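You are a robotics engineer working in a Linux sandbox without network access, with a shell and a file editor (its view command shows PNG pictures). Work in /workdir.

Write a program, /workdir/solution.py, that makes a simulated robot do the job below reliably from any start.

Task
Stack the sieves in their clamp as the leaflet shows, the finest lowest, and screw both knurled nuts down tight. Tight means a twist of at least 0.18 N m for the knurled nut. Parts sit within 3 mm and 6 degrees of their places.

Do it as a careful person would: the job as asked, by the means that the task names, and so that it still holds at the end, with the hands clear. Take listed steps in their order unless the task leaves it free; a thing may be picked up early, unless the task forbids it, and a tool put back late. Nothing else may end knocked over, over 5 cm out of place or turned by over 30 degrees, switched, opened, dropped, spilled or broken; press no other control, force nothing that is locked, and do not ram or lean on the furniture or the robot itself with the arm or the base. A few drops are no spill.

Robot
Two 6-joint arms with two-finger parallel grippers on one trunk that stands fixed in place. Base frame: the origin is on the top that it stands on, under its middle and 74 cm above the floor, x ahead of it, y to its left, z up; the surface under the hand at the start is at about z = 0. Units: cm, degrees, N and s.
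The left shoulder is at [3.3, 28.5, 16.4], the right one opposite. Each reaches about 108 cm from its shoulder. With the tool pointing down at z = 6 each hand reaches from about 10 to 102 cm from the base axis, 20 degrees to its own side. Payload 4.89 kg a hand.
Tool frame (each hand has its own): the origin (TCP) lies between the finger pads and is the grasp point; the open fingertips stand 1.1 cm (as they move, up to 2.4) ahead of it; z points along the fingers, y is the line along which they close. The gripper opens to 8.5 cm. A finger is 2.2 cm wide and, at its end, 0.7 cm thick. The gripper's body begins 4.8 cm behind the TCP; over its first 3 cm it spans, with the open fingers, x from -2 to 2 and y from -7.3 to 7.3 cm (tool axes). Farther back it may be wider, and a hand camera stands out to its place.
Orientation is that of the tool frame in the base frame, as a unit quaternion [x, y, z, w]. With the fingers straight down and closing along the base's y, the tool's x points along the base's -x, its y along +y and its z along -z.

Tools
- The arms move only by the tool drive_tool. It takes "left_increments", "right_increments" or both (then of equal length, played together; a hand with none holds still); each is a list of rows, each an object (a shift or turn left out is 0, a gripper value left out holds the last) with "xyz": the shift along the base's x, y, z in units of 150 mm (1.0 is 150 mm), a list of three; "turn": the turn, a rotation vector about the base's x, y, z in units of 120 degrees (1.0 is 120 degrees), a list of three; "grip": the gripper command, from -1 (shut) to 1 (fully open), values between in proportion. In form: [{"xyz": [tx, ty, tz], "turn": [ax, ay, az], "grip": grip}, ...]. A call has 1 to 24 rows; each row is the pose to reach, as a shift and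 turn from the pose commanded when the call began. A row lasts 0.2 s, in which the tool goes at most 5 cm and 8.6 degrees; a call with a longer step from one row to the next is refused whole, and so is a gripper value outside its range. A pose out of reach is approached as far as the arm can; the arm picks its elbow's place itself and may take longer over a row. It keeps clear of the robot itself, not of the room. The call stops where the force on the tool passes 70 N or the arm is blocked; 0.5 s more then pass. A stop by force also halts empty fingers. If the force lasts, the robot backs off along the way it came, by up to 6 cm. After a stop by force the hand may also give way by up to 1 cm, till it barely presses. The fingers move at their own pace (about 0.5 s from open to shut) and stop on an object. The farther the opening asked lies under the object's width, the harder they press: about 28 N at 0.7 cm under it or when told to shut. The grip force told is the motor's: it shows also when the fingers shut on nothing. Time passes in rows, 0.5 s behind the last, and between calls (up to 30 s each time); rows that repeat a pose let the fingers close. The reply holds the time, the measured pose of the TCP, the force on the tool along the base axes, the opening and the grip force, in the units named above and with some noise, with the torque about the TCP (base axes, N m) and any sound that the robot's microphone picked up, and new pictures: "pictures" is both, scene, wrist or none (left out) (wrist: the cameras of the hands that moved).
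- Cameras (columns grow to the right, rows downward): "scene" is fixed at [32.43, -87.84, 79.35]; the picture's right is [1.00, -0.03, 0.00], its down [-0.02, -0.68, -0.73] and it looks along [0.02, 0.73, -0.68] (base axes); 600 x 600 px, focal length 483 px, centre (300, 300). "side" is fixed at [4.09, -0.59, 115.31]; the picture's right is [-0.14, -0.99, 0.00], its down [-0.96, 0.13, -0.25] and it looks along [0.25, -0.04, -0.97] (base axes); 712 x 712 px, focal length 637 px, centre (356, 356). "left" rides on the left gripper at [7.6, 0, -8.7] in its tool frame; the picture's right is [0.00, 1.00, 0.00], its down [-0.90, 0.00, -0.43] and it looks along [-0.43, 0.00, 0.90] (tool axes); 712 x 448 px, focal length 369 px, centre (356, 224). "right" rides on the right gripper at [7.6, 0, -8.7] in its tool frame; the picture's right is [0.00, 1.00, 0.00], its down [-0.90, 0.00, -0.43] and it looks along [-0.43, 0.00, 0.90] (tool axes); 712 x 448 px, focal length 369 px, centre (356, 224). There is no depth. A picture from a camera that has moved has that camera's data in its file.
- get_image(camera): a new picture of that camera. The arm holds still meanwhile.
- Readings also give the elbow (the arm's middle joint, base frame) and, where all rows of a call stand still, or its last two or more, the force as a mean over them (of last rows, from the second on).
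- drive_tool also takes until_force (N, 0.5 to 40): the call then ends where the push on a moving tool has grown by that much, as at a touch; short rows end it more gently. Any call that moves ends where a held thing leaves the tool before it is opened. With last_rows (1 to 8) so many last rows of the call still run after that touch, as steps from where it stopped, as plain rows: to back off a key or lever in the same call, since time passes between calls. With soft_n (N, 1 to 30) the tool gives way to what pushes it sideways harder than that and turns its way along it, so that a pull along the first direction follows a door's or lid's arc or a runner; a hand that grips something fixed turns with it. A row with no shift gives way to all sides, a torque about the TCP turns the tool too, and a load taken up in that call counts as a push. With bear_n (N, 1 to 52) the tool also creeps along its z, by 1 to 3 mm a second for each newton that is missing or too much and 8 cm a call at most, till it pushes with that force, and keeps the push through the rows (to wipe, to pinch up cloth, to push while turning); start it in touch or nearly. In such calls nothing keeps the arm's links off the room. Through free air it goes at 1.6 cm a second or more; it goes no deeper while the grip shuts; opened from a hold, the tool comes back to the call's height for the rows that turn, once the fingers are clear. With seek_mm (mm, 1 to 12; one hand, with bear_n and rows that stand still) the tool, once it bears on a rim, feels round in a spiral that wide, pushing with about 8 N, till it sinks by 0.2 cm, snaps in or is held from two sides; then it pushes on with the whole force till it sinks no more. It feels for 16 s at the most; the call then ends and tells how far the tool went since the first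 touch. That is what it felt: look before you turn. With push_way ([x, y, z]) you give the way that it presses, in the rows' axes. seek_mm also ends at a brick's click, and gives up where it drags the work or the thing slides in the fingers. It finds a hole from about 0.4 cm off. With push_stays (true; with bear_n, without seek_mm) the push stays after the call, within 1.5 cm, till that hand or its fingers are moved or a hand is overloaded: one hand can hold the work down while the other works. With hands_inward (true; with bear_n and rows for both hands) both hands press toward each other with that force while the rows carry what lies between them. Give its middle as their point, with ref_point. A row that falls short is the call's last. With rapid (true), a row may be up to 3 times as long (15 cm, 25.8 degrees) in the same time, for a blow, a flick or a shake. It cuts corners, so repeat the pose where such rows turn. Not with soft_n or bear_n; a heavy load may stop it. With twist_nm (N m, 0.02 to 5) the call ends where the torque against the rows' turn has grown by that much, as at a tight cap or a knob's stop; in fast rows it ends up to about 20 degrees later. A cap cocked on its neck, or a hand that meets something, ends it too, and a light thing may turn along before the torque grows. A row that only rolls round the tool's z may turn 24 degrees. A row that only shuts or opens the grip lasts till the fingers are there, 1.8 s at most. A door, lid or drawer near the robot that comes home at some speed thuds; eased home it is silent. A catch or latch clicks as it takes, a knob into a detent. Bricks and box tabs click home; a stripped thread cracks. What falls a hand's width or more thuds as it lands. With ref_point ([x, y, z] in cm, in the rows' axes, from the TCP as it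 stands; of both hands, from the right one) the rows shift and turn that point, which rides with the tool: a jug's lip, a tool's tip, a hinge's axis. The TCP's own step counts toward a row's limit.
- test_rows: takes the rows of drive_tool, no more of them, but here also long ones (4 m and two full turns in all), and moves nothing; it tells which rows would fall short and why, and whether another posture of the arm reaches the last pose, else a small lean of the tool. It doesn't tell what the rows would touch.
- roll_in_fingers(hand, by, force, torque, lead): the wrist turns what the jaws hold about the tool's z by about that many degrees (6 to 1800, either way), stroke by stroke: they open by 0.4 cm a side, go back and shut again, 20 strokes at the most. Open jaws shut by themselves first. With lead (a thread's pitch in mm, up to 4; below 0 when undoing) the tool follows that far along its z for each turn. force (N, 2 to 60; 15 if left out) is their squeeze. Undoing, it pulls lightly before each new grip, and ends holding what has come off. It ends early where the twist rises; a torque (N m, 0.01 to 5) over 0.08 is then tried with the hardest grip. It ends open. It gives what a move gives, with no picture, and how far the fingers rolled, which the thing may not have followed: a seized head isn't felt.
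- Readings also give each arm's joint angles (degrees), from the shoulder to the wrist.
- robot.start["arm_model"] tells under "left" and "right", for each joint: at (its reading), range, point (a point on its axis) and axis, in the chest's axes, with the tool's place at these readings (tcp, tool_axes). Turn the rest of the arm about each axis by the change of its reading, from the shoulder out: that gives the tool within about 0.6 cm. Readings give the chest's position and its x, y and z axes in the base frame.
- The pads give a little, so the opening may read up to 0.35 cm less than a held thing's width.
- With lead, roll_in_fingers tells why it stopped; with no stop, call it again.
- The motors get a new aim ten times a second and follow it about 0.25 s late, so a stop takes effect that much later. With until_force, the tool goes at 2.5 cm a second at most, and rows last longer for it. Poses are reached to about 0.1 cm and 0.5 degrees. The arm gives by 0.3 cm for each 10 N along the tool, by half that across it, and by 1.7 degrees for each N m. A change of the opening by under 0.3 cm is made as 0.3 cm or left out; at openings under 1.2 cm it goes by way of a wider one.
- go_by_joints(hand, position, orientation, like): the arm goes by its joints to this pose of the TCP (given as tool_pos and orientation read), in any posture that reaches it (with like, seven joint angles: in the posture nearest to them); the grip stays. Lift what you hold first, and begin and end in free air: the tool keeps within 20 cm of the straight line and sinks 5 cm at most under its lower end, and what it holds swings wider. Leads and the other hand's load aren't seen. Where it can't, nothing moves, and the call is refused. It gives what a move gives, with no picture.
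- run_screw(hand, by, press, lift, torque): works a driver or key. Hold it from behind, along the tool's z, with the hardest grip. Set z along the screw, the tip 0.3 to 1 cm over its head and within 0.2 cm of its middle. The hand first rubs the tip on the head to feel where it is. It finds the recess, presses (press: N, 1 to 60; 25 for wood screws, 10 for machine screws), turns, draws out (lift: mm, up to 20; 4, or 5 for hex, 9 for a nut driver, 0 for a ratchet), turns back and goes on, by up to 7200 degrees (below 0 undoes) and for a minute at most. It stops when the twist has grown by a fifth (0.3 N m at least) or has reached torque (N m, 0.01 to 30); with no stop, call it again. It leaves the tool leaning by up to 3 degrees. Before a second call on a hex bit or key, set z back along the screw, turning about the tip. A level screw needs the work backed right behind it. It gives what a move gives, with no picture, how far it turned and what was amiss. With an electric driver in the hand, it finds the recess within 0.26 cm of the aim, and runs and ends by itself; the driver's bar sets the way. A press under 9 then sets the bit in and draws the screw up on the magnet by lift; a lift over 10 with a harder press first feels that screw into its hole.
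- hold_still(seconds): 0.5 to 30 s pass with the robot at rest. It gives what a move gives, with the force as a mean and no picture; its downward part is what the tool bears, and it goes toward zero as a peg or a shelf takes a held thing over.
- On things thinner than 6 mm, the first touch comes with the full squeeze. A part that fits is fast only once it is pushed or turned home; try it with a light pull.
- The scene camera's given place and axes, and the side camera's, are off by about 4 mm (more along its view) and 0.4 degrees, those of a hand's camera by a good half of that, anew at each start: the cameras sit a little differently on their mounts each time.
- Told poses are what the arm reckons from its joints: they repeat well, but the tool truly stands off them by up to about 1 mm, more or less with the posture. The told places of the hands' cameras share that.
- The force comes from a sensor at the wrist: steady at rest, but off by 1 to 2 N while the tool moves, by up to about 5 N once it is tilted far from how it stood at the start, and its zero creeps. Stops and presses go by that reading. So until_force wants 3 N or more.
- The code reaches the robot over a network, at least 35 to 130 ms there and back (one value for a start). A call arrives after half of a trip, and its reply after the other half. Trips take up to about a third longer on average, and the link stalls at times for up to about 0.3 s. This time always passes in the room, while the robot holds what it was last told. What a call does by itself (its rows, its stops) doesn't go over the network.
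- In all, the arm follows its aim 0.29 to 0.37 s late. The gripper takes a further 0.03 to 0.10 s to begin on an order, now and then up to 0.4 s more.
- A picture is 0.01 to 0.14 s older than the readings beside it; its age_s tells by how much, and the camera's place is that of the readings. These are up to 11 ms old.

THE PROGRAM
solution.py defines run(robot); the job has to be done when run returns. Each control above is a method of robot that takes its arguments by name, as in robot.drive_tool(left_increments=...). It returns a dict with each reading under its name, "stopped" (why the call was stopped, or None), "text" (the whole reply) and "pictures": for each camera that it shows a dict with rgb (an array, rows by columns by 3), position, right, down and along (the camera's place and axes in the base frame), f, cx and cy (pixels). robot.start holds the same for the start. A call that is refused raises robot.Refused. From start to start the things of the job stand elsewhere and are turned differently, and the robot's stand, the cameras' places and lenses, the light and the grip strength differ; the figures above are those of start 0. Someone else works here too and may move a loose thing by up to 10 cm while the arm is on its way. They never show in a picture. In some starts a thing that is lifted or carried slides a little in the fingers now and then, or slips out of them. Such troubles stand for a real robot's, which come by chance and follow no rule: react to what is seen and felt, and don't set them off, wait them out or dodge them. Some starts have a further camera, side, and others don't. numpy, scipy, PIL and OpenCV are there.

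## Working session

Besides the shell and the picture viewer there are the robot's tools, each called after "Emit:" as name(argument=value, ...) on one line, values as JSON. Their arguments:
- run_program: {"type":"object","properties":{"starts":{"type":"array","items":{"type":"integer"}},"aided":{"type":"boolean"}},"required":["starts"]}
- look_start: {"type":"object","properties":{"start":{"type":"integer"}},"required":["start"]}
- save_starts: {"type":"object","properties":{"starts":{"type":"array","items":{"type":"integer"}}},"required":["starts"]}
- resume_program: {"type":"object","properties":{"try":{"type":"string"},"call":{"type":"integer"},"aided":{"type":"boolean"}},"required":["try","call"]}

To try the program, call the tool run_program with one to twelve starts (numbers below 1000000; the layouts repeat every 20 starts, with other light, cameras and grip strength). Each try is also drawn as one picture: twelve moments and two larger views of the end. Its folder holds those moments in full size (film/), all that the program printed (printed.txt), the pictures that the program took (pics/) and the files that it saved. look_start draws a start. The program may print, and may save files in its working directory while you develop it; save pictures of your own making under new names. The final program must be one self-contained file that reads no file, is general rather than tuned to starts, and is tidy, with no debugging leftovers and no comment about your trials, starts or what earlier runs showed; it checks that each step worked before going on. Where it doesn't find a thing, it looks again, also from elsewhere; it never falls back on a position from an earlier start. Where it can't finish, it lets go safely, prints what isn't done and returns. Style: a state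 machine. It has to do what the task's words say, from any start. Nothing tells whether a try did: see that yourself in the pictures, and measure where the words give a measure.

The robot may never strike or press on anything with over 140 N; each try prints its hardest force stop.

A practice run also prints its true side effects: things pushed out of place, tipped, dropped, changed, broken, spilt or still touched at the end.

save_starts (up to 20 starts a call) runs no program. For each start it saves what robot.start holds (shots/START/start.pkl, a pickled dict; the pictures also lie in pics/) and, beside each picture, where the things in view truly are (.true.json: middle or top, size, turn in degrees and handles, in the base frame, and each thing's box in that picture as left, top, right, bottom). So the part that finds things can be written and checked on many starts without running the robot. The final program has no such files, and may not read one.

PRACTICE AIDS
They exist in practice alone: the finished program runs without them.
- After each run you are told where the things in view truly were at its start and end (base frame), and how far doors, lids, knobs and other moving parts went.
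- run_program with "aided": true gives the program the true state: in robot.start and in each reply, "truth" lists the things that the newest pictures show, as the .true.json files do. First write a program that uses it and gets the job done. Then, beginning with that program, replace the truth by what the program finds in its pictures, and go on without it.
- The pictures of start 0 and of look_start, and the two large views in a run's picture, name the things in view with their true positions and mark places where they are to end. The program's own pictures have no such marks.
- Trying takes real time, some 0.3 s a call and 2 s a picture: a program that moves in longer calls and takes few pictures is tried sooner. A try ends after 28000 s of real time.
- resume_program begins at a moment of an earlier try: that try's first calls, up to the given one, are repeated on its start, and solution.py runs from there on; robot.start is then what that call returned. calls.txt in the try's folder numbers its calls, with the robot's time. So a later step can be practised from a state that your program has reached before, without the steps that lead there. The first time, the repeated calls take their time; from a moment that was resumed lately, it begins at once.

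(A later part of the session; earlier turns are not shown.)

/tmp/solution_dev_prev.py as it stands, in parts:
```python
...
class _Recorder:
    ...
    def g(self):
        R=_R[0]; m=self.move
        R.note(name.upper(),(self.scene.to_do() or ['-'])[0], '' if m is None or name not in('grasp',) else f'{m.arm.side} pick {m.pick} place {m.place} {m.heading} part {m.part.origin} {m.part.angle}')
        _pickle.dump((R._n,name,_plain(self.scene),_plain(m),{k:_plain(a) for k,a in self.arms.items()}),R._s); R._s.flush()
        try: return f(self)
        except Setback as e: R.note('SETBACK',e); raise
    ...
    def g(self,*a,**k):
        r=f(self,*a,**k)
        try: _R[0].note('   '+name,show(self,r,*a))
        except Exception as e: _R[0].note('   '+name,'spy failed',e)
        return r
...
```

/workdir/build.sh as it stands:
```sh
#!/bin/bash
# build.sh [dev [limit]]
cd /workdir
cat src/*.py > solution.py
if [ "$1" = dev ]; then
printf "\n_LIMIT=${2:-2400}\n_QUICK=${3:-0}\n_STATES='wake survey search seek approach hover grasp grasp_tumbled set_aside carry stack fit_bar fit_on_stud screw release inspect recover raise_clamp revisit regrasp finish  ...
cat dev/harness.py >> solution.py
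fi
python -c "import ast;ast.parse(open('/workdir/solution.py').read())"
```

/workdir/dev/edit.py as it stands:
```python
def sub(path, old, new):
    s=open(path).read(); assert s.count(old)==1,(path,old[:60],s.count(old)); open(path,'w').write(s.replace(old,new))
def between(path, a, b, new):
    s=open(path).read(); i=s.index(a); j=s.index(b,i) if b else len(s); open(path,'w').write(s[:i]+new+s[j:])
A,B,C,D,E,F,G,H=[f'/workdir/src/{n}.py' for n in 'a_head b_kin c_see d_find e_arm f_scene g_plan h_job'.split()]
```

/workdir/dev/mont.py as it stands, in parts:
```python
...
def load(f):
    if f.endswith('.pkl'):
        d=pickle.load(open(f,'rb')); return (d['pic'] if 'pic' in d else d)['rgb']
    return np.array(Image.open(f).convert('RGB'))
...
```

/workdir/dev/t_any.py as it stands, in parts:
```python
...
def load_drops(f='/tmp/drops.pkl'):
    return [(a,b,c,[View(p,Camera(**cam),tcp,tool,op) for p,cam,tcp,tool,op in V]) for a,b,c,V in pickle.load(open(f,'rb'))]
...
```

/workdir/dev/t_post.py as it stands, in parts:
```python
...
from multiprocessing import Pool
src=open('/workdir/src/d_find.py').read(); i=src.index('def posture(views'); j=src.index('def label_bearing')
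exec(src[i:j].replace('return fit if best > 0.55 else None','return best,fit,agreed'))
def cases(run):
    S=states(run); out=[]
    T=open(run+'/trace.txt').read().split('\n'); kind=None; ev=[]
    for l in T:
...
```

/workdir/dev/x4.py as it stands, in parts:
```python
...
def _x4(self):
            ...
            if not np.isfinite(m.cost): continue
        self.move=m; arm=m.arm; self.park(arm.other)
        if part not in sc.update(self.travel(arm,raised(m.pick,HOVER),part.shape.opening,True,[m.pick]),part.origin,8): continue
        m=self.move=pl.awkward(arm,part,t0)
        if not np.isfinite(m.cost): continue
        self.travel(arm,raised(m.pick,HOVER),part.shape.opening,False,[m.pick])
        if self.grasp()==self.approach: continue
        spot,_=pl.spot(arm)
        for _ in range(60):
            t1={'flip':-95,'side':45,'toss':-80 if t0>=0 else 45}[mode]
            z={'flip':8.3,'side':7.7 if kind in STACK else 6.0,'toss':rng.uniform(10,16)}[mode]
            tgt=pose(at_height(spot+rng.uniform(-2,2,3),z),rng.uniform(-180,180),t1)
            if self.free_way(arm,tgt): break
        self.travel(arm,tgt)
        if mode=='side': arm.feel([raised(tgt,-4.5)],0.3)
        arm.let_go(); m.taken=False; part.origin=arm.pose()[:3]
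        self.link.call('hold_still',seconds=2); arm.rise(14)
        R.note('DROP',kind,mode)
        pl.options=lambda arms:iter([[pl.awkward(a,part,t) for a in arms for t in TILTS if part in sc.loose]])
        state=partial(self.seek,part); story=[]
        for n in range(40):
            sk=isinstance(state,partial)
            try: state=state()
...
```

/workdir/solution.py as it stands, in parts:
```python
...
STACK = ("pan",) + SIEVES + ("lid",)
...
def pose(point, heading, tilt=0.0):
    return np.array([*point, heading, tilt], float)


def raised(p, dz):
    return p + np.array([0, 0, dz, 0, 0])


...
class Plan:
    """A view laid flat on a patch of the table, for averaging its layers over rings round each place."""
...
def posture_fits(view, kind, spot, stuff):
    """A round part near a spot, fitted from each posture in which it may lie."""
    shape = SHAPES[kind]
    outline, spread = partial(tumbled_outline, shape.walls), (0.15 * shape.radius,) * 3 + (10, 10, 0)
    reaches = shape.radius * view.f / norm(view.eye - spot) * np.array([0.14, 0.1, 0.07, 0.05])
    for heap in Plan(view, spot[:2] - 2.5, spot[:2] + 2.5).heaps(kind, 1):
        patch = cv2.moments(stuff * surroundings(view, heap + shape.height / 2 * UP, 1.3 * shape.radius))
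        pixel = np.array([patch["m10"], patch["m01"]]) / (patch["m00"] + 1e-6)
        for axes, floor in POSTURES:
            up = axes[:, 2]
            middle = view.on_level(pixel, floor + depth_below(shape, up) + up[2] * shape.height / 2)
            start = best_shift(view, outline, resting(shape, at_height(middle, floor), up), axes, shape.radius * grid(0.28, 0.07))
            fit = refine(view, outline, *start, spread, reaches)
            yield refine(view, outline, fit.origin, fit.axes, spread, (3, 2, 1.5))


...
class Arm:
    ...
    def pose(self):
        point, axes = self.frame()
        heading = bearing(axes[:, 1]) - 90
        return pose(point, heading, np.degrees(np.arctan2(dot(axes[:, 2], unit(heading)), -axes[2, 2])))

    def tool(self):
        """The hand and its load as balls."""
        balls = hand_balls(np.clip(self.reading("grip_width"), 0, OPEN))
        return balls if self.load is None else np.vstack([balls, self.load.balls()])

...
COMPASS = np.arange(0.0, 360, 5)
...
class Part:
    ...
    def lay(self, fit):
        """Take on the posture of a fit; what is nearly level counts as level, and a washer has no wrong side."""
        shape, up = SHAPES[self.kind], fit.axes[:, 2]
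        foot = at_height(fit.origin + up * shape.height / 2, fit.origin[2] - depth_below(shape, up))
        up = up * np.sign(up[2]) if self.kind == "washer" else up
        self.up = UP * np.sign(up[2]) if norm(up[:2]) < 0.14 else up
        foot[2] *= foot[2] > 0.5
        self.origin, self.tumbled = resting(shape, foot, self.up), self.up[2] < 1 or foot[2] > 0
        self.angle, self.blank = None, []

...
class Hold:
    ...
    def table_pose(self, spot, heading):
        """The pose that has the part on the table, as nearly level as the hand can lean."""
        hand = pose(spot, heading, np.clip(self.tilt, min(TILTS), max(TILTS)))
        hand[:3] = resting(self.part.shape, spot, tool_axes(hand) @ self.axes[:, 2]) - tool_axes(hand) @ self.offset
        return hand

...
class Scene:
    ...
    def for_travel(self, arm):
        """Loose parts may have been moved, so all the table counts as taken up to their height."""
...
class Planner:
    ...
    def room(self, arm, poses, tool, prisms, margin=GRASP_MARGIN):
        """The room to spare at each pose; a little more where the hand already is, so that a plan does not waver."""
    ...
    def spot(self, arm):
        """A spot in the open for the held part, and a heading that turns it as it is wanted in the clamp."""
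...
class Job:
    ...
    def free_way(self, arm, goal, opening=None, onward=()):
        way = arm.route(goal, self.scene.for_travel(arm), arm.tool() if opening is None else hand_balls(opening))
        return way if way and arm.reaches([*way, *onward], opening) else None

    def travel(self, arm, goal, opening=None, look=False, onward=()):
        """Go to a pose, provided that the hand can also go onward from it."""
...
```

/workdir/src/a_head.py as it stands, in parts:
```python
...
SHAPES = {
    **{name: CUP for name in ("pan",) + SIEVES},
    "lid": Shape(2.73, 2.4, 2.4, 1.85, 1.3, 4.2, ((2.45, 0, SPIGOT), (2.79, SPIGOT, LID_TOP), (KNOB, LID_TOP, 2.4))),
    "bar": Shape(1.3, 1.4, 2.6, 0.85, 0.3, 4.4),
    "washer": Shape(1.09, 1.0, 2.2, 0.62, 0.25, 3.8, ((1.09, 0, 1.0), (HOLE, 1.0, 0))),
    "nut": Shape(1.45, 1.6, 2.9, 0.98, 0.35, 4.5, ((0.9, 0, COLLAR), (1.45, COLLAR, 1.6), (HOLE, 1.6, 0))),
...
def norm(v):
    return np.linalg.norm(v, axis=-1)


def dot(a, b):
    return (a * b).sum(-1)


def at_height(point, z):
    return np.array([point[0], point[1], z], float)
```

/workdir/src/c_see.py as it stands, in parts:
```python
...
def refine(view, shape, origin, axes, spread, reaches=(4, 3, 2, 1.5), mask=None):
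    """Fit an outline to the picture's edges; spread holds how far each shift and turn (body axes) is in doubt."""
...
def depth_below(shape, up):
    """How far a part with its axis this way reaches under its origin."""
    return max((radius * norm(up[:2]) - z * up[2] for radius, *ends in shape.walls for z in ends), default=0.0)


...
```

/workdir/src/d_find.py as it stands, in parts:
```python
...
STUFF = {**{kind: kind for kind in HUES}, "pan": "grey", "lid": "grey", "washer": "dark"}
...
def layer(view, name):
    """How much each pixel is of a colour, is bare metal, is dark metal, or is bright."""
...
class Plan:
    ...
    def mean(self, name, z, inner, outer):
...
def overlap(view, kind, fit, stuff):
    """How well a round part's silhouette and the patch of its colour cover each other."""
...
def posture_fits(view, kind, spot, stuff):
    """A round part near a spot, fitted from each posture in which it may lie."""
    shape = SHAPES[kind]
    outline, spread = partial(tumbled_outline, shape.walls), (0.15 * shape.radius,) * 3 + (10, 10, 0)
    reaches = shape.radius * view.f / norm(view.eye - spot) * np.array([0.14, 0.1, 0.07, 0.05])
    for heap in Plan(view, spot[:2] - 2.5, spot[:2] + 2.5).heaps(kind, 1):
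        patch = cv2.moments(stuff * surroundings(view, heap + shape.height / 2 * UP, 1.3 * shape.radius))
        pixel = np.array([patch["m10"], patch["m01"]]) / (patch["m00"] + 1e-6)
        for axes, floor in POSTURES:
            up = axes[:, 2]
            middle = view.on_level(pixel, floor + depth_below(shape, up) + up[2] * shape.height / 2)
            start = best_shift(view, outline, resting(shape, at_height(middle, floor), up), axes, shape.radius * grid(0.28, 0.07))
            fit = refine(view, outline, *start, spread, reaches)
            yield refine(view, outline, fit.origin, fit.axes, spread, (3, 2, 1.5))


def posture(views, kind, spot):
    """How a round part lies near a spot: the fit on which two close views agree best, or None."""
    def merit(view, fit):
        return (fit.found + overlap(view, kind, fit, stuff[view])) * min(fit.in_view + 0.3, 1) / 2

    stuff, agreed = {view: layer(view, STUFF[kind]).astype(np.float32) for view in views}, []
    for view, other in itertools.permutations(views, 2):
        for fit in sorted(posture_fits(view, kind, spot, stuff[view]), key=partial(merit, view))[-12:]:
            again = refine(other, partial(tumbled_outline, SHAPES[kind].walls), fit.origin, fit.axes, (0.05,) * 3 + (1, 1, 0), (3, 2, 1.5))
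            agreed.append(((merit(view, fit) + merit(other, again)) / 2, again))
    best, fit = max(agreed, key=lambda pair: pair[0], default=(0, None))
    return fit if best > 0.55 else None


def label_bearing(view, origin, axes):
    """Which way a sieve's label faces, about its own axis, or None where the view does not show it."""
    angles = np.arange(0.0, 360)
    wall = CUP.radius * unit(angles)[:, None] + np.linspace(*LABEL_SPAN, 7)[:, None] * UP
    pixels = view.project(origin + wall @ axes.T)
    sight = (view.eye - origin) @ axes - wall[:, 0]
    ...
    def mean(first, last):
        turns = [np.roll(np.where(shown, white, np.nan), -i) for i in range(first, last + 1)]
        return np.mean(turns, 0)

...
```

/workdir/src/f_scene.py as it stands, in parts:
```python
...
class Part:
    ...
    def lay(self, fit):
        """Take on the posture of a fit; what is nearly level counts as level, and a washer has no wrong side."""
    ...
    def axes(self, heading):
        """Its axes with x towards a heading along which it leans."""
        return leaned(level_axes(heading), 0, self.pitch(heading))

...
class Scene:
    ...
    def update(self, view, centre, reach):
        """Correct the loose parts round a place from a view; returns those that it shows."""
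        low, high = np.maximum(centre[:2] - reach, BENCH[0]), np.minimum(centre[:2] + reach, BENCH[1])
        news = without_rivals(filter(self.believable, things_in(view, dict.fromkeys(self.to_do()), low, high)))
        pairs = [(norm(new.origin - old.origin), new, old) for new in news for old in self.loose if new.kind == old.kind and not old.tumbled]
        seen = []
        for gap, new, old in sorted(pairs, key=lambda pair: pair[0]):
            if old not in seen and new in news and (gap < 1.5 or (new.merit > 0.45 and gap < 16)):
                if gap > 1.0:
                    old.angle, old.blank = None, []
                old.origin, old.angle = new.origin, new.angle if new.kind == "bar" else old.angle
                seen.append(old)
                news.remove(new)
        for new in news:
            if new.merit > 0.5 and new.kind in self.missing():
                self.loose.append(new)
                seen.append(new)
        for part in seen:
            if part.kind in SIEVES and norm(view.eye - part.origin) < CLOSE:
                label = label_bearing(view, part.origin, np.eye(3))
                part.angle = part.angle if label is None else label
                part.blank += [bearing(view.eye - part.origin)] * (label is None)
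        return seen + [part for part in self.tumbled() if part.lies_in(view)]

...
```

```bash
cd /workdir/dev; cat > t_post2.py <<'EOF'
import t_post
from t_post import *
import env
def posture2(views, kind, spot):
    def merit(view, fit):
        return (fit.found + overlap(view, kind, fit, stuff[view])) * min(fit.in_view + 0.3, 1) / 2
    stuff, agreed = {view: layer(view, STUFF[kind]).astype(np.float32) for view in views}, []
    outline=partial(tumbled_outline, SHAPES[kind].walls)
    for view, other in itertools.permutations(views, 2):
        for fit in sorted(posture_fits(view, kind, spot, stuff[view]), key=partial(merit, view))[-N:]:
            for reach in RE:
                for v in (other,view):
                    fit=refine(v,outline,fit.origin,fit.axes,SP,(reach,))
            ab=[refine(v, outline, fit.origin, fit.axes, (0.05,) * 3 + (1, 1, 0), (3, 2, 1.5)) for v in views]
            agreed.append((np.mean([merit(v,f) for v,f in zip(views,ab)]), fit))
    best, fit = max(agreed, key=lambda pair: pair[0], default=(0, None))
    return best,fit,agreed
N=12; RE=eval(sys.argv[2]); SP=eval(sys.argv[3])
t_post.posture=posture2
if __name__=='__main__':
    with Pool(4) as P:
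        for s in P.map(work,sorted(glob.glob('../runs/'+sys.argv[1]+'_*'))): print(s)
EOF
OMP_NUM_THREADS=1 python t_post2.py 024 "(8,6,4,3,2)" "(0.1,0.1,0.1,3,3,0)" | grep -v "0.00 FALSE"
```

```text
s/024_start0   37 pan     merit 0.46 lean 126 alt 0.45@125 FALSE 7.2s
s/024_start0   44 pan     merit 0.52 lean 135 alt 0.47@ 90 FALSE 7.5s
s/024_start0   55 pan     merit 0.44 lean 125 alt 0.42@123 FALSE 7.1s
s/024_start0   63 pan     merit 0.35 lean 154 alt 0.35@128 FALSE 4.7s
s/024_start0   74 pan     merit 0.64 lean  91 alt 0.52@ 82 true  90 e0.2 5.8s
s/024_start0  103 pan     merit 0.45 lean 155 alt 0.43@102 FALSE 5.3s
s/024_start0  110 pan     merit 0.50 lean 127 alt 0.50@  3 FALSE 3.3s
s/024_start0  120 pan     merit 0.41 lean  64 alt 0.40@129 FALSE 3.4s
s/024_start0  131 pan     merit 0.39 lean 175 alt 0.39@ 90 FALSE 3.4s
s/024_start2   47 pan     merit 0.79 lean   0 alt 0.70@168 true   0 e0.0 7.4s
s/024_start2   72 red     merit 0.83 lean  34 alt 0.58@147 true  34 e0.1 7.2s
s/024_start2   93 red     merit 0.84 lean   0 alt 0.62@179 true   0 e0.2 6.1s
s/024_start2  119 lid     merit 0.79 lean 179 alt 0.67@  6 true 180 e0.2 5.1s
s/024_start2  138 lid     merit 0.82 lean 178 alt 0.75@  1 true 180 e0.2 4.7s
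s/024_start2  157 lid     merit 0.81 lean 180 alt 0.68@  6 true 180 e0.1 4.4s
s/024_start2  176 lid     merit 0.80 lean 178 alt 0.68@  5 true 180 e0.2 3.2s
s/024_start2  195 lid     merit 0.81 lean 179 alt 0.70@162 true 180 e0.2 3.4s
s/024_start2  214 lid     merit 0.81 lean 178 alt 0.68@  7 true 180 e0.2 3.3s
s/024_start2  233 lid     merit 0.79 lean 179 alt 0.73@  2 true 180 e0.2 3.3s
s/024_start2  252 lid     merit 0.80 lean 178 alt 0.73@  5 true 180 e0.2 3.2s
s/024_start2  271 lid     merit 0.80 lean 179 alt 0.73@  3 true 180 e0.2 3.2s
s/024_start2  290 lid     merit 0.79 lean 177 alt 0.75@  1 true 180 e0.3 3.1s
s/024_start2  331 nut     merit 0.90 lean 178 alt 0.88@  5 true 180 e0.1 2.1s
s/024_start2  355 nut     merit 0.76 lean  93 alt 0.62@122 true  90 e0.3 2.0s
s/024_start2  376 nut     merit 0.90 lean   3 alt 0.78@ 49 true   0 e0.1 2.1s
s/024_start3   51 washer  merit 0.61 lean  89 alt 0.47@ 60 true  90 e0.2 3.7s
s/024_start3   76 washer  merit 0.76 lean   3 alt 0.65@ 54 true   0 e0.1 3.8s
s/024_start3   99 lid     merit 0.89 lean   2 alt 0.75@178 true   0 e0.2 7.1s
s/024_start3  124 teal    merit 0.84 lean  35 alt 0.59@145 true  35 e0.1 7.0s
s/024_start3  147 teal    merit 0.78 lean   0 alt 0.58@180 true   0 e0.1 5.0s
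s/024_start3  187 red     merit 0.83 lean  90 alt 0.65@ 89 true  90 e0.2 5.3s
s/024_start3  211 red     merit 0.85 lean   0 alt 0.63@180 true   0 e0.1 5.2s
s/024_start5   48 purple  merit 0.88 lean  90 alt 0.65@ 83 true  90 e0.1 7.5s
s/024_start5   97 nut     merit 0.23 lean  56 alt 0.23@ 40 FALSE 2.6s
s/024_start5  109 nut     merit 0.40 lean  60 alt 0.40@ 80 FALSE 4.9s
s/024_start5  158 pan     merit 0.79 lean   1 alt 0.71@177 true   0 e0.1 6.8s
```

```bash
cd /workdir/dev; cat > /tmp/ed3.py <<'EOF'
exec(open('edit.py').read())
between(D,"def posture(views","def label_bearing",'''def posture(views, kind, spot):
    """How a round part lies near a spot: the fit on which two close views agree best, or None."""
    def merit(view, fit):
        fit = refine(view, outline, fit.origin, fit.axes, (0.05, 0.05, 0.05, 1, 1, 0), (2, 1.5))
        return (fit.found + overlap(view, kind, fit, stuff[view])) * min(fit.in_view + 0.3, 1) / 2

    shape, best = SHAPES[kind], (0.55, None)
    outline, stuff = partial(tumbled_outline, shape.walls), {view: layer(view, STUFF[kind]).astype(np.float32) for view in views}
    for first, second in itertools.permutations(views, 2):
        for fit in sorted(posture_fits(first, kind, spot, stuff[first]), key=partial(merit, first))[-12:]:
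            for reach, view in itertools.product((8, 6, 4, 3, 2), (second, first)):
                fit = refine(view, outline, fit.origin, fit.axes, (0.1, 0.1, 0.1, 3, 3, 0), (reach,))
            off_table = abs(fit.origin[2] - depth_below(shape, fit.axes[:, 2]))
            rated = (merit(first, fit) + merit(second, fit)) / 2 - 0.25 * np.clip(off_table - 0.15, 0, 0.4)
            best = max(best, (rated, fit), key=lambda pair: pair[0])
    return best[1]


''')
sub(D,'''            fit = refine(view, outline, *start, spread, reaches)
            yield refine(view, outline, fit.origin, fit.axes, spread, (3, 2, 1.5))
''','''            fit = refine(view, outline, *start, spread, reaches)
            yield refine(view, outline, fit.origin, fit.axes, spread, (3, 2))
''')
sub('t_post.py',"exec(src[i:j].replace('return fit if best > 0.55 else None','return best,fit,agreed'))","exec(src[i:j].replace('(0.55, None)','(0.0, None); agreed=[]').replace('lambda pair: pair[0])','lambda pair: pair[0]); agreed.append((rated,fit))').replace('return best[1]','return *best,agreed'))")
EOF
python /tmp/ed3.py; OMP_NUM_THREADS=1 python t_post.py 024 | grep -v "0.00 FALSE"; cat > t_post3.py <<'EOF'
from t_post import *
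from t_any import load_drops
exec(src[i:j].replace('(0.55, None)','(0.0, None); agreed=[]').replace('lambda pair: pair[0])','lambda pair: pair[0]); agreed.append((rated,fit))').replace('return best[1]','return *best,agreed'))
D=[d for d in load_drops() if d[1]!='bar' and len(d[3])>2]
def w(i):
    r,kind,t,V=D[i]; c=np.array(t['centre']); best,f,ag=posture(V[1:],kind,at_height(c,0)); up=f.axes[:,2]
    alt=max([(m,g.lean) for m,g in ag if (abs if kind=='washer' else float)(dot(g.axes[:,2],up))<0.95],default=(0,0))
    p=Part(kind,c); p.lay(f)
    return f'{r} {kind:7} merit {best:.2f} lean {f.lean:3.0f} alt {alt[0]:.2f}@{alt[1]:3.0f} true {t["tilt"]} e{norm(f.origin+up*SHAPES[kind].height/2-c):.1f} laid e{norm(p.origin+p.up*p.shape.height/2-c):.1f} {p.tumbled} {t["foot_top_z"]}'
with Pool(4) as P:
    for s in P.map(w,range(len(D))): print(s)
EOF
OMP_NUM_THREADS=1 python t_post3.py
```

```text
s/024_start0   37 pan     merit 0.47 lean 125 alt 0.45@125 FALSE 7.5s
s/024_start0   44 pan     merit 0.47 lean 123 alt 0.45@122 FALSE 7.5s
s/024_start0   55 pan     merit 0.44 lean 125 alt 0.43@123 FALSE 7.7s
s/024_start0   63 pan     merit 0.35 lean 154 alt 0.35@ 90 FALSE 5.2s
s/024_start0   74 pan     merit 0.64 lean  91 alt 0.53@ 82 true  90 e0.2 5.3s
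s/024_start0  103 pan     merit 0.45 lean 155 alt 0.41@ 91 FALSE 5.0s
s/024_start0  110 pan     merit 0.47 lean 125 alt 0.47@ 59 FALSE 3.7s
s/024_start0  120 pan     merit 0.40 lean  29 alt 0.40@128 FALSE 3.4s
s/024_start0  131 pan     merit 0.40 lean  89 alt 0.38@127 FALSE 3.3s
s/024_start2   47 pan     merit 0.79 lean   0 alt 0.67@164 true   0 e0.0 7.6s
s/024_start2   72 red     merit 0.83 lean  34 alt 0.52@146 true  34 e0.1 7.5s
s/024_start2   93 red     merit 0.84 lean   0 alt 0.53@ 19 true   0 e0.2 6.8s
s/024_start2  119 lid     merit 0.78 lean 179 alt 0.67@  5 true 180 e0.2 5.6s
s/024_start2  138 lid     merit 0.79 lean 173 alt 0.70@164 true 180 e0.1 5.5s
s/024_start2  157 lid     merit 0.81 lean 180 alt 0.68@  6 true 180 e0.2 4.1s
s/024_start2  176 lid     merit 0.78 lean 179 alt 0.68@  5 true 180 e0.2 3.1s
s/024_start2  195 lid     merit 0.78 lean 179 alt 0.70@162 true 180 e0.2 3.0s
s/024_start2  214 lid     merit 0.80 lean 179 alt 0.68@  7 true 180 e0.2 3.3s
s/024_start2  233 lid     merit 0.78 lean 179 alt 0.71@162 true 180 e0.2 3.1s
s/024_start2  252 lid     merit 0.80 lean 180 alt 0.66@  7 true 180 e0.2 3.3s
s/024_start2  271 lid     merit 0.79 lean 179 alt 0.70@162 true 180 e0.2 3.4s
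s/024_start2  290 lid     merit 0.78 lean 178 alt 0.65@  1 true 180 e0.3 3.4s
s/024_start2  331 nut     merit 0.89 lean 178 alt 0.79@  4 true 180 e0.1 2.3s
s/024_start2  355 nut     merit 0.73 lean  93 alt 0.61@122 true  90 e0.4 2.3s
s/024_start2  376 nut     merit 0.91 lean   3 alt 0.74@ 27 true   0 e0.1 2.3s
s/024_start3   51 washer  merit 0.59 lean  87 alt 0.43@133 true  90 e0.2 3.9s
s/024_start3   76 washer  merit 0.76 lean   4 alt 0.60@153 true   0 e0.1 3.4s
s/024_start3   99 lid     merit 0.84 lean   2 alt 0.65@179 true   0 e0.3 7.0s
s/024_start3  124 teal    merit 0.84 lean  35 alt 0.56@145 true  35 e0.1 7.8s
s/024_start3  147 teal    merit 0.79 lean   0 alt 0.48@180 true   0 e0.1 5.2s
s/024_start3  187 red     merit 0.83 lean  90 alt 0.65@ 89 true  90 e0.2 5.0s
s/024_start3  211 red     merit 0.85 lean   0 alt 0.54@180 true   0 e0.1 6.0s
s/024_start5   48 purple  merit 0.88 lean  89 alt 0.62@ 83 true  90 e0.1 7.7s
s/024_start5   97 nut     merit 0.21 lean  55 alt 0.20@153 FALSE 2.4s
s/024_start5  109 nut     merit 0.40 lean  80 alt 0.40@ 56 FALSE 5.2s
s/024_start5  158 pan     merit 0.80 lean   1 alt 0.71@176 true   0 e0.1 7.6smultiprocessing.pool.RemoteTraceback: 
"""
Traceback (most recent call last):
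  File "/workdir/dev/t_post3.py", line 6, in w
    r,kind,t,V=D[i]; c=np.array(t['centre']); best,f,ag=posture(V[1:],kind,at_height(c,0)); up=f.axes[:,2]
                                                                                               ^^^^^^
AttributeError: 'NoneType' object has no attribute 'axes'
"""

The above exception was the direct cause of the following exception:

Traceback (most recent call last):
  File "/workdir/dev/t_post3.py", line 11, in <module>
    for s in P.map(w,range(len(D))): print(s)
             ~~~~~^^^^^^^^^^^^^^^^^
AttributeError: 'NoneType' object has no attribute 'axes'
```

```bash
cd /workdir/dev; sed -i "s/best,f,ag=posture(V\[1:\],kind,at_height(c,0)); up=f.axes\[:,2\]/best,f,ag=posture(V[1:],kind,at_height(c,0))\n    if f is None: return f'{r} {kind} NONE {c} {t[\"tilt\"]}'\n    up=f.axes[:,2]/" t_post3.py; OMP_NUM_THREADS=1 python t_post3.py
```

```text
21 nut     merit 0.82 lean 176 alt 0.77@ 14 true 180 e0.1 laid e0.1 True [0.0, 1.6]
26 green   merit 0.84 lean 179 alt 0.68@157 true 180 e0.1 laid e0.0 True [0.0, 2.6]
32 teal    merit 0.88 lean  52 alt 0.66@128 true 52 e0.1 laid e0.1 True [-0.5, 5.8]
42 yellow  merit 0.69 lean  25 alt 0.63@149 true 25 e0.1 laid e0.1 True [-0.6, 4.9]
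42 washer  merit 0.80 lean 177 alt 0.63@ 22 true 180 e0.1 laid e0.1 False [0.0, 1.0]
42 orange  merit 0.82 lean  45 alt 0.67@131 true 45 e0.1 laid e0.1 True [-0.8, 5.9]
42 nut     merit 0.82 lean  22 alt 0.72@ 19 true 24 e0.2 laid e0.1 True [-0.2, 2.4]
42 washer  merit 0.67 lean  82 alt 0.58@126 true 90 e0.1 laid e0.2 True [-0.4, 2.5]
47 washer  merit 0.82 lean 173 alt 0.64@155 true 180 e0.2 laid e0.1 False [0.0, 1.0]
47 washer  merit 0.83 lean 176 alt 0.61@ 34 true 180 e0.0 laid e0.0 False [0.0, 1.0]
63 washer  merit 0.76 lean   2 alt 0.61@ 23 true 180 e0.1 laid e0.1 False [0.0, 1.0]
63 nut     merit 0.78 lean  91 alt 0.65@ 20 true 90 e0.1 laid e0.1 True [-0.6, 3.5]
9 nut     merit 0.89 lean 178 alt 0.75@147 true 180 e0.1 laid e0.0 True [0.0, 1.6]
9 nut     merit 0.89 lean 177 alt 0.76@  5 true 180 e0.1 laid e0.0 True [0.0, 1.6]
9 washer  merit 0.85 lean   3 alt 0.72@155 true 180 e0.1 laid e0.1 False [0.0, 1.0]
9 teal    merit 0.82 lean  15 alt 0.51@165 true 14 e0.1 laid e0.1 True [-0.3, 4.0]
9 purple  merit 0.84 lean 179 alt 0.62@161 true 180 e0.1 laid e0.0 True [0.0, 2.6]
9 orange NONE [48.2 17.8  3.7] 25
```

```bash
cd /workdir/dev; python - <<'EOF'
exec(open('edit.py').read())
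sub(D,"Plan(view, spot[:2] - 2.5, spot[:2] + 2.5)","Plan(view, spot[:2] - 3.5, spot[:2] + 3.5)")
sub(F,"if norm(up[:2]) < 0.14 else up","if norm(up[:2]) < 0.18 else up")
s=open('x4.py').read()
i=s.index("        for _ in range(60):"); j=s.index("        self.travel(arm,tgt)")
s=s[:i]+'''        t1={'flip':-85,'side':45,'toss':-80 if t0>=0 else 45}[mode]
        z={'flip':9.0,'side':8.7 if kind in STACK else 7.0,'toss':rng.uniform(10,16)}[mode]
        C=np.array([pose(at_height(spot,z),h,t1) for h in rng.permutation(COMPASS)])
        C=C[pl.room(arm,C,arm.tool(),sc.for_travel(arm),0.3)>0]
        tgt=next((c for c in C[:6] if self.free_way(arm,c)),raised(arm.load.table_pose(spot,_),12))
'''+s[j:]
s=s.replace("raised(tgt,-4.5)","raised(tgt,-5.5)")
open('x4.py','w').write(s)
EOF
cd ..; ./build.sh dev 2400 0 && cat dev/x4.py >> solution.py; python -c "import ast;ast.parse(open('solution.py').read())"
```

```text
(no output)
```

Emit:
run_program(starts=[0,2,6,7,8,9], aided=true)

```text
start 0: the program ran to its end; ended at 239 s after 160 calls; force stops 6, the hardest at 90 N; side effects: sieve pan is still touched; sieve nut0 is still touched; picture: runs/025_start0/film.png
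truly, at the start (base frame, cm): sieve clamp middle [27.6, -8.9, 11.9], turned -93.0 degrees; collecting pan middle [17.1, 2.0, 1.3], turned -95.0 degrees; purple sieve middle [33.7, -36.5, 1.3], turned -120.0 degrees; blue sieve middle [24.0, 28.6, 1.3], turned -85.0 degrees; teal sieve middle [18.3, -46.0, 1.3], turned -78.0 degrees; green sieve middle [24.6, 17.1, 1.3], turned -99.0 degrees; yellow sieve middle [18.8, -24.6, 1.3], turned -112.0 degrees; orange sieve middle [37.8, 15.5, 1.3], turned -101.0 degrees; red sieve middle [18.0, -33.9, 1.3], turned -55.0 degrees; sieve lid middle [16.0, 12.1, 1.2], turned -116.0 degrees; clamp bar middle [43.8, -0.3, 0.7], turned -116.0 degrees; thick washer middle [23.3, 7.5, 0.5], turned -118.0 degrees; thick washer middle [44.1, -22.0, 0.5], turned -81.0 degrees; knurled nut middle [38.4, -20.8, 0.8], turned 178.0 degrees; knurled nut middle [44.5, -32.1, 0.8], turned 159.0 degrees; leaflet middle [64.8, -13.4, 13.3], turned -91.0 degrees
truly, at the end (base frame, cm): sieve clamp middle [27.6, -8.9, 11.9], turned -93.0 degrees; collecting pan middle [36.9, 26.5, 2.7], turned 161.0 degrees; purple sieve middle [33.7, -36.5, 1.3], turned -120.0 degrees; blue sieve middle [24.0, 28.6, 1.3], turned -85.0 degrees; teal sieve middle [18.3, -46.0, 1.3], turned -78.0 degrees; green sieve middle [24.6, 17.1, 1.3], turned -99.0 degrees; yellow sieve middle [18.8, -24.6, 1.3], turned -112.0 degrees; orange sieve middle [37.8, 15.5, 1.3], turned -101.0 degrees; red sieve middle [18.0, -33.9, 1.3], turned -55.0 degrees; sieve lid middle [16.0, 12.1, 1.2], turned -116.0 degrees; clamp bar middle [43.8, -0.3, 0.7], turned -116.0 degrees; thick washer middle [23.3, 7.5, 0.5], turned -118.0 degrees; thick washer middle [44.1, -22.0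, 0.5], turned -81.0 degrees; knurled nut middle [38.1, 23.9, 5.4], turned -61.0 degrees; knurled nut middle [44.5, -32.1, 0.8], turned 159.0 degrees
pan side LOST
EXIT guard
207 MB real 234 s, sim 239 s, 160 calls

start 2: the program ran to its end; ended at 360 s after 211 calls; force stops 0; side effects: none; picture: runs/025_start2/film.png
truly, at the start (base frame, cm): sieve clamp middle [24.6, -9.7, 11.9], turned -115.0 degrees; collecting pan middle [18.1, 6.9, 1.3], turned -89.0 degrees; purple sieve middle [44.3, -26.2, 1.3], turned -140.0 degrees; blue sieve middle [42.4, 17.6, 1.3], turned -99.0 degrees; teal sieve middle [37.8, -41.1, 1.3], turned -88.0 degrees; green sieve middle [19.4, 15.8, 1.3], turned -72.0 degrees; yellow sieve middle [18.3, -26.0, 1.3], turned -94.0 degrees; orange sieve middle [30.9, 14.8, 1.3], turned -99.0 degrees; red sieve middle [25.5, -35.8, 1.3], turned -64.0 degrees; sieve lid middle [20.1, 27.9, 1.2], turned -87.0 degrees; clamp bar middle [43.3, -3.3, 0.7], turned -125.0 degrees; thick washer middle [28.3, 5.3, 0.5], turned -82.0 degrees; thick washer middle [28.8, -27.4, 0.5], turned -101.0 degrees; knurled nut middle [42.7, -18.7, 0.8], turned 141.0 degrees; knurled nut middle [46.1, -36.8, 0.8], turned -168.0 degrees; leaflet middle [62.8, -16.3, 13.3], turned -87.0 degrees
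truly, at the end (base frame, cm): sieve clamp middle [24.6, -9.7, 11.9], turned -115.0 degrees; collecting pan middle [37.5, -18.0, 1.3], turned 135.0 degrees; purple sieve middle [44.3, -26.2, 1.3], turned -140.0 degrees; blue sieve middle [46.3, 14.7, 1.3], turned -83.0 degrees; teal sieve middle [37.8, -41.1, 1.3], turned -89.0 degrees; green sieve middle [19.4, 15.8, 1.3], turned -72.0 degrees; yellow sieve middle [18.3, -26.0, 1.3], turned -94.0 degrees; orange sieve middle [30.9, 14.8, 1.3], turned -99.0 degrees; red sieve middle [37.0, -27.8, 1.3], turned -85.0 degrees; sieve lid middle [16.5, 34.7, 1.2], turned -81.0 degrees; clamp bar middle [43.3, -3.3, 0.7], turned -125.0 degrees; thick washer middle [39.3, 27.8, 0.5], turned -114.0 degrees; thick washer middle [28.8, -27.4, 0.5], turned -101.0 degrees; knurled nut middle [39.4, 20.3, 0.8], turned 162.0 degrees; knurled nut middle [34.2, 24.1, 0.8], turned -111.0 degrees
nut flip 0/0 e0.0 ok
pan flip 180/180 e0.1 0/0 e0.2 ok
red flip 180/180 e0.2 0/0 e0.2 ok
nut side 91/90 e0.1 0/0 e0.0 ok
washer toss 0/180 e0.0 ok
207 MB real 344 s, sim 360 s, 211 calls

start 6: the program ran to its end; ended at 476 s after 274 calls; force stops 0; side effects: none; picture: runs/025_start6/film.png
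truly, at the start (base frame, cm): sieve clamp middle [26.8, -10.8, 11.9], turned -96.0 degrees; collecting pan middle [19.3, 5.8, 1.3], turned -118.0 degrees; purple sieve middle [41.3, -35.9, 1.3], turned -140.0 degrees; blue sieve middle [39.2, 27.3, 1.3], turned -102.0 degrees; teal sieve middle [31.0, -48.7, 1.3], turned -92.0 degrees; green sieve middle [23.6, 15.0, 1.3], turned -99.0 degrees; yellow sieve middle [12.0, -17.1, 1.3], turned -51.0 degrees; orange sieve middle [33.8, 12.2, 1.3], turned -100.0 degrees; red sieve middle [13.9, -27.9, 1.3], turned -75.0 degrees; sieve lid middle [14.0, 20.2, 1.2], turned -96.0 degrees; clamp bar middle [42.5, 6.8, 0.7], turned -76.0 degrees; thick washer middle [38.2, -7.6, 0.5], turned -123.0 degrees; thick washer middle [28.6, -26.7, 0.5], turned -123.0 degrees; knurled nut middle [42.4, -20.5, 0.8], turned 159.0 degrees; knurled nut middle [48.3, -27.0, 0.8], turned 163.0 degrees; leaflet middle [60.7, 0.1, 13.3], turned -86.0 degrees
truly, at the end (base frame, cm): sieve clamp middle [26.8, -10.8, 11.9], turned -96.0 degrees; collecting pan middle [35.2, -31.2, 1.3], turned -124.0 degrees; purple sieve middle [41.3, -35.9, 1.3], turned -140.0 degrees; blue sieve middle [39.2, 27.3, 1.3], turned -102.0 degrees; teal sieve middle [30.1, 27.6, 1.3], turned -66.0 degrees; green sieve middle [23.6, 15.0, 1.3], turned -99.0 degrees; yellow sieve middle [7.9, -10.2, 1.3], turned -52.0 degrees; orange sieve middle [33.8, 12.2, 1.3], turned -100.0 degrees; red sieve middle [13.9, -27.9, 1.3], turned -75.0 degrees; sieve lid middle [32.2, 22.1, 1.2], turned -80.0 degrees; clamp bar middle [42.5, 6.8, 0.7], turned -76.0 degrees; thick washer middle [43.5, -28.4, 0.5], turned -18.0 degrees; thick washer middle [28.6, -26.7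, 0.5], turned -123.0 degrees; knurled nut middle [42.0, -10.0, 0.8], turned 70.0 degrees; knurled nut middle [41.1, -22.7, 1.4], turned 179.0 degrees; leaflet middle [60.7, 0.1, 13.3], turned -86.0 degrees
pan flip 180/180 e0.1 0/0 e0.1 ok
washer flip 0/180 e0.1 ok
lid side 91/90 e0.1 0/0 e0.0 ok
nut toss 180/180 e0.1 180/180 e0.0 0/0 e0.0 ok
teal flip 163/163 e0.1 0/0 e0.0 ok
206 MB real 418 s, sim 475 s, 274 calls

start 7: the program ran to its end; ended at 431 s after 248 calls; force stops 0; side effects: none; picture: runs/025_start7/film.png
truly, at the start (base frame, cm): sieve clamp middle [27.4, -9.9, 11.9], turned -80.0 degrees; collecting pan middle [15.3, 1.8, 1.3], turned -64.0 degrees; purple sieve middle [40.2, -36.8, 1.3], turned -120.0 degrees; blue sieve middle [33.1, 25.3, 1.3], turned -79.0 degrees; teal sieve middle [31.9, -48.6, 1.3], turned -94.0 degrees; green sieve middle [24.6, 7.8, 1.3], turned -102.0 degrees; yellow sieve middle [17.7, -25.7, 1.3], turned -51.0 degrees; orange sieve middle [32.7, 14.7, 1.3], turned -81.0 degrees; red sieve middle [27.9, -38.0, 1.3], turned -67.0 degrees; sieve lid middle [23.7, 22.3, 1.2], turned -85.0 degrees; clamp bar middle [43.5, 14.0, 0.7], turned -110.0 degrees; thick washer middle [37.2, -0.6, 0.5], turned -105.0 degrees; thick washer middle [33.6, -26.7, 0.5], turned -83.0 degrees; knurled nut middle [45.9, -25.8, 0.8], turned -171.0 degrees; knurled nut middle [38.8, -25.4, 0.8], turned 172.0 degrees; leaflet middle [63.0, 1.9, 13.3], turned -98.0 degrees
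truly, at the end (base frame, cm): sieve clamp middle [27.4, -9.9, 11.9], turned -80.0 degrees; collecting pan middle [42.0, 28.0, 1.3], turned -40.0 degrees; purple sieve middle [40.2, -36.8, 1.3], turned -120.0 degrees; blue sieve middle [33.1, 25.3, 1.3], turned -79.0 degrees; teal sieve middle [38.7, 33.0, 1.3], turned -45.0 degrees; green sieve middle [22.4, 24.5, 1.3], turned -13.0 degrees; yellow sieve middle [17.7, -25.7, 1.3], turned -51.0 degrees; orange sieve middle [32.7, 14.7, 1.3], turned -81.0 degrees; red sieve middle [27.9, -38.0, 1.3], turned -67.0 degrees; sieve lid middle [17.9, 32.4, 1.2], turned -129.0 degrees; clamp bar middle [43.5, 14.0, 0.7], turned -110.0 degrees; thick washer middle [41.8, -20.0, 0.5], turned -17.0 degrees; thick washer middle [33.6, -26.7, 0.5], turned -83.0 degrees; knurled nut middle [28.1, 33.7, 0.8], turned 179.0 degrees; knurled nut middle [38.8, -25.4, 0.8], turned 172.0 degrees; leaflet middle [63.0, 1.9, 13.3], turned -98.0 degrees
pan side 89/90 e0.0 0/0 e0.1 ok
teal flip 180/180 e0.0 0/0 e0.0 ok
lid flip 0/0 e0.1 ok
green toss 0/0 e0.1 ok
nut flip 180/180 e0.0 0/0 e0.1 ok
washer flip 90/90 e0.1 0/0 e0.1 ok
207 MB real 383 s, sim 430 s, 248 calls

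start 8: the program ran to its end; ended at 498 s after 283 calls; force stops 0; side effects: none; picture: runs/025_start8/film.png
truly, at the start (base frame, cm): sieve clamp middle [31.0, -20.5, 11.9], turned -96.0 degrees; collecting pan middle [12.8, -8.9, 1.3], turned -61.0 degrees; purple sieve middle [34.2, -44.4, 1.3], turned -103.0 degrees; blue sieve middle [33.0, 17.2, 1.3], turned -107.0 degrees; teal sieve middle [19.5, -54.9, 1.3], turned -123.0 degrees; green sieve middle [22.5, 5.8, 1.3], turned -108.0 degrees; yellow sieve middle [11.8, -30.6, 1.3], turned -99.0 degrees; orange sieve middle [32.7, 5.4, 1.3], turned -51.0 degrees; red sieve middle [19.3, -42.4, 1.3], turned -92.0 degrees; sieve lid middle [12.0, 10.1, 1.2], turned -107.0 degrees; clamp bar middle [42.9, 4.6, 0.7], turned -97.0 degrees; thick washer middle [45.5, -8.6, 0.5], turned -111.0 degrees; thick washer middle [21.4, -34.6, 0.5], turned -75.0 degrees; knurled nut middle [48.2, -36.0, 0.8], turned -161.0 degrees; knurled nut middle [43.5, -47.9, 0.8], turned -151.0 degrees; leaflet middle [61.9, -10.4, 13.3], turned -97.0 degrees
truly, at the end (base frame, cm): sieve clamp middle [31.0, -20.5, 11.9], turned -96.0 degrees; collecting pan middle [12.8, -8.9, 1.3], turned -61.0 degrees; purple sieve middle [34.2, -44.4, 1.3], turned -103.0 degrees; blue sieve middle [47.4, -6.6, 1.3], turned -123.0 degrees; teal sieve middle [19.5, -54.9, 1.3], turned -123.0 degrees; green sieve middle [22.5, 5.8, 1.3], turned -108.0 degrees; yellow sieve middle [11.8, -30.6, 1.3], turned -99.0 degrees; orange sieve middle [32.7, 5.4, 1.3], turned -51.0 degrees; red sieve middle [39.9, 24.0, 1.3], turned -96.0 degrees; sieve lid middle [33.3, 21.4, 1.2], turned -34.0 degrees; clamp bar middle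 [42.9, 4.6, 0.7], turned -97.0 degrees; thick washer middle [30.0, 19.3, 0.5], turned -32.0 degrees; thick washer middle [21.4, -34.6, 0.5], turned -75.0 degrees; knurled nut middle [33.0, 29.4, 0.8], turned 167.0 degrees; knurled nut middle [46.0, 18.0, 0.8], turned -81.0 degrees
red side 89/90 e0.2 0/0 e0.1 ok
washer toss 0/180 e0.0 ok
nut flip 180/180 e0.1 0/0 e0.0 ok
blue side 84/90 e0.3 180/? 0/0 e0.1 ok
lid flip 0/0 e0.1 ok
nut side 90/90 e0.1 0/0 e0.0 ok
207 MB real 444 s, sim 497 s, 283 calls

start 9: the program ran to its end; ended at 479 s after 286 calls; force stops 0; side effects: none; picture: runs/025_start9/film.png
truly, at the start (base frame, cm): sieve clamp middle [27.7, -10.0, 11.9], turned -106.0 degrees; collecting pan middle [24.9, 5.1, 1.3], turned -83.0 degrees; purple sieve middle [33.4, -32.7, 1.3], turned -96.0 degrees; blue sieve middle [30.2, 27.8, 1.3], turned -100.0 degrees; teal sieve middle [35.0, -41.9, 1.3], turned -95.0 degrees; green sieve middle [11.0, 6.8, 1.3], turned -126.0 degrees; yellow sieve middle [12.6, -17.8, 1.3], turned -95.0 degrees; orange sieve middle [22.9, 17.1, 1.3], turned -100.0 degrees; red sieve middle [18.2, -29.6, 1.3], turned -87.0 degrees; sieve lid middle [13.9, 18.9, 1.2], turned -106.0 degrees; clamp bar middle [44.2, 14.3, 0.7], turned -96.0 degrees; thick washer middle [45.3, -5.9, 0.5], turned -108.0 degrees; thick washer middle [26.2, -26.3, 0.5], turned -88.0 degrees; knurled nut middle [41.7, -25.1, 0.8], turned 167.0 degrees; knurled nut middle [43.1, -37.7, 0.8], turned -162.0 degrees; leaflet middle [61.6, -4.0, 13.3], turned -86.0 degrees
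truly, at the end (base frame, cm): sieve clamp middle [27.7, -10.0, 11.9], turned -106.0 degrees; collecting pan middle [35.9, 19.6, 1.3], turned -107.0 degrees; purple sieve middle [36.8, -31.4, 1.3], turned -153.0 degrees; blue sieve middle [30.2, 27.8, 1.3], turned -100.0 degrees; teal sieve middle [35.0, -41.9, 1.3], turned -95.0 degrees; green sieve middle [41.4, 24.9, 1.3], turned 145.0 degrees; yellow sieve middle [12.6, -17.8, 1.3], turned -95.0 degrees; orange sieve middle [22.9, 17.1, 1.3], turned -100.0 degrees; red sieve middle [18.2, -29.7, 1.3], turned -87.0 degrees; sieve lid middle [39.8, -12.3, 1.2], turned -150.0 degrees; clamp bar middle [44.2, 14.3, 0.7], turned -96.0 degrees; thick washer middle [43.3, -23.8, 0.5], turned 69.0 degrees; thick washer middle [26.1, -26.3, 0.5], turned -87.0 degrees; knurled nut middle [38.0, 28.0, 0.8], turned -175.0 degrees; knurled nut middle [42.9, -20.7, 0.8], turned 35.0 degrees; leaflet middle [61.6, -4.0, 13.3], turned -86.0 degrees
pan side 90/90 e0.1 0/0 e0.0 ok
washer toss 0/0 e0.1 ok
purple toss 180/180 e0.0 0/0 e0.0 ok
nut side 91/90 e0.1 0/0 e0.0 ok
nut flip LOST
lid toss 153/155 e0.1 0/0 e0.1 ok
green flip 0/0 e0.1 ok
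207 MB real 430 s, sim 479 s, 286 calls
```

```bash
cd /workdir; cut -c1-190 runs/025_start0/trace.txt | sed -n '/DROP pan/,$p' | head -70; echo; cut -c1-190 runs/025_start9/trace.txt | sed -n '/DROP nut flip/,/STORY/p'; cd dev; OMP_NUM_THREADS=1 python t_post.py 025 | grep -E "start0|start9"
```

```text
[31 53s] DROP pan side
[31 53s] SEEK pan 
[33 58s]    strays [array([36.6, 24.4])]
[41 72s]    strays [array([36. , 24.8]), array([ 16.2, -17.8])]
[51 85s]    strays [array([38. , 27.2])]
[61 102s]    strays [array([36.6, 26. ])]
[63 105s]    strays [array([37.6, 24.2]), array([ 9.2, 15.6])]
[71 115s]    strays []
[73 117s]    strays [array([28.8, 10.6])]
[83 129s]    strays []
[85 131s]    strays []
[87 133s]    strays [array([  8. , -27.6]), array([ 14.2, -16.8])]
[90 137s]    test: right hand would fall short: row 2 (row 2: the arm would meet the robot's body; short by 16.0 cm and 14.0 degrees; another posture of the arm reaches 
[91 137s]    test: right hand would fall short: row 2, 3 (row 2: the arm would meet the robot's body; short by 10.8 cm and 14.0 degrees; another posture of the arm reach
[104 156s] STORY pan side ['LOST']
[109 164s] GRASP pan right pick [ 39.42 -21.05   2.63 345.   -45.  ] place None None part [ 38.42 -20.78   0.  ] None
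[121 186s] DROP nut side
[121 186s] SEEK pan 
[123 190s]    strays [array([ 37.6, -22.6])]
[129 197s]    lay nut [ 37.62 -21.37   1.43] a-59.2 lean88.8 v1.00 f0.63 -> [ 37.62 -21.37   1.44] up [ 0.02 -1.    0.02] tumbled True
[129 197s] APPROACH pan 
[129 197s] HOVER pan 
[133 207s] GRASP_TUMBLED pan left pick [ 37.64 -23.06   2.97  90.88  25.  ] place None None part [ 37.62 -21.37   1.44] None
[136 213s] SET_ASIDE pan 
[139 218s]    stop: stopped in row 4 (left hand): the force on the tool passed its limit at 78 N (the readings
[139 218s] SETBACK the left arm was stopped in row 4 (left hand): the force on the tool passed its limit at 78 N (the readings are from after the stop); the commanded pose is now the measure
[139 218s] RECOVER pan 
[140 219s] SET_ASIDE pan 
[143 222s]    stop: stopped in row 4 (left hand): the force on the tool passed its limit at 75 N (the readings
[143 222s] SETBACK the left arm was stopped in row 4 (left hand): the force on the tool passed its limit at 75 N (the readings are from after the stop); the commanded pose is now the measure
[143 222s] RECOVER pan 
[144 223s] SET_ASIDE pan 
[147 226s]    stop: stopped in row 4 (left hand): the force on the tool passed its limit at 75 N (the readings
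[147 226s] SETBACK the left arm was stopped in row 4 (left hand): the force on the tool passed its limit at 75 N (the readings are from after the stop); the commanded pose is now the measure
[147 226s] RECOVER pan 
[148 227s] SET_ASIDE pan 
[151 230s]    stop: stopped in row 4 (left hand): the force on the tool passed its limit at 76 N (the readings
[151 230s] SETBACK the left arm was stopped in row 4 (left hand): the force on the tool passed its limit at 76 N (the readings are from after the stop); the commanded pose is now the measure
[151 230s] RECOVER pan 
[152 231s] SET_ASIDE pan 
[155 234s]    stop: stopped in row 4 (left hand): the force on the tool passed its limit at 73 N (the readings
[155 234s] SETBACK the left arm was stopped in row 4 (left hand): the force on the tool passed its limit at 73 N (the readings are from after the stop); the commanded pose is now the measure
[155 234s] RECOVER pan 
[156 235s] SET_ASIDE pan 
[160 239s]    stop: stopped in row 2 (left hand): the force on the tool passed its limit at 90 N (the readings
[160 239s] SETBACK the left arm was stopped in row 2 (left hand): the force on the tool passed its limit at 90 N (the readings are from after the stop); the commanded pose is now the measure
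[160 239s] RECOVER pan 

[189 321s] DROP nut flip
[189 321s] SEEK pan 
[191 325s]    strays []
[193 327s]    strays []
[197 333s]    strays []
[199 336s]    strays []
[201 338s]    strays []
[203 340s]    strays []
[205 342s]    strays []
[207 344s]    strays []
[209 346s]    strays []
[211 349s]    strays []
[211 349s] STORY nut flip ['LOST']
s/025_start0   36 pan     merit 0.47 lean  84 alt 0.43@ 86 true  90 e0.3 6.8s
s/025_start0   46 pan     merit 0.00 FALSE 0.1s
s/025_start0   56 pan     merit 0.58 lean  91 alt 0.40@ 88 true  90 e0.2 7.1s
s/025_start0   66 pan     merit 0.00 FALSE 0.2s
s/025_start0   78 pan     merit 0.00 FALSE 0.2s
s/025_start0   94 pan     merit 0.00 FALSE 0.2s
s/025_start0  101 pan     merit 0.00 FALSE 0.2s
s/025_start0  126 nut     merit 0.75 lean  88 alt 0.68@ 49 true  90 e0.2 5.3s
s/025_start9   35 pan     merit 0.78 lean  90 alt 0.70@ 91 true  90 e0.1 6.9s
s/025_start9   54 pan     merit 0.81 lean   1 alt 0.72@178 true   0 e0.1 6.4s
s/025_start9   79 washer  merit 0.80 lean   3 alt 0.66@156 true   0 e0.1 1.7s
s/025_start9  102 purple  merit 0.84 lean 179 alt 0.59@134 true 180 e0.0 3.2s
s/025_start9  121 purple  merit 0.83 lean   0 alt 0.49@179 true   0 e0.1 3.4s
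s/025_start9  146 nut     merit 0.82 lean  91 alt 0.64@ 91 true  90 e0.2 2.3s
s/025_start9  168 nut     merit 0.92 lean   3 alt 0.73@ 49 true   0 e0.1 2.2s
s/025_start9  233 lid     merit 0.86 lean 154 alt 0.73@ 27 true 155 e0.1 3.2s
s/025_start9  256 lid     merit 0.93 lean   1 alt 0.65@179 true   0 e0.1 3.2s
s/025_start9  283 green   merit 0.83 lean   1 alt 0.46@171 true   0 e0.1 3.4s
```

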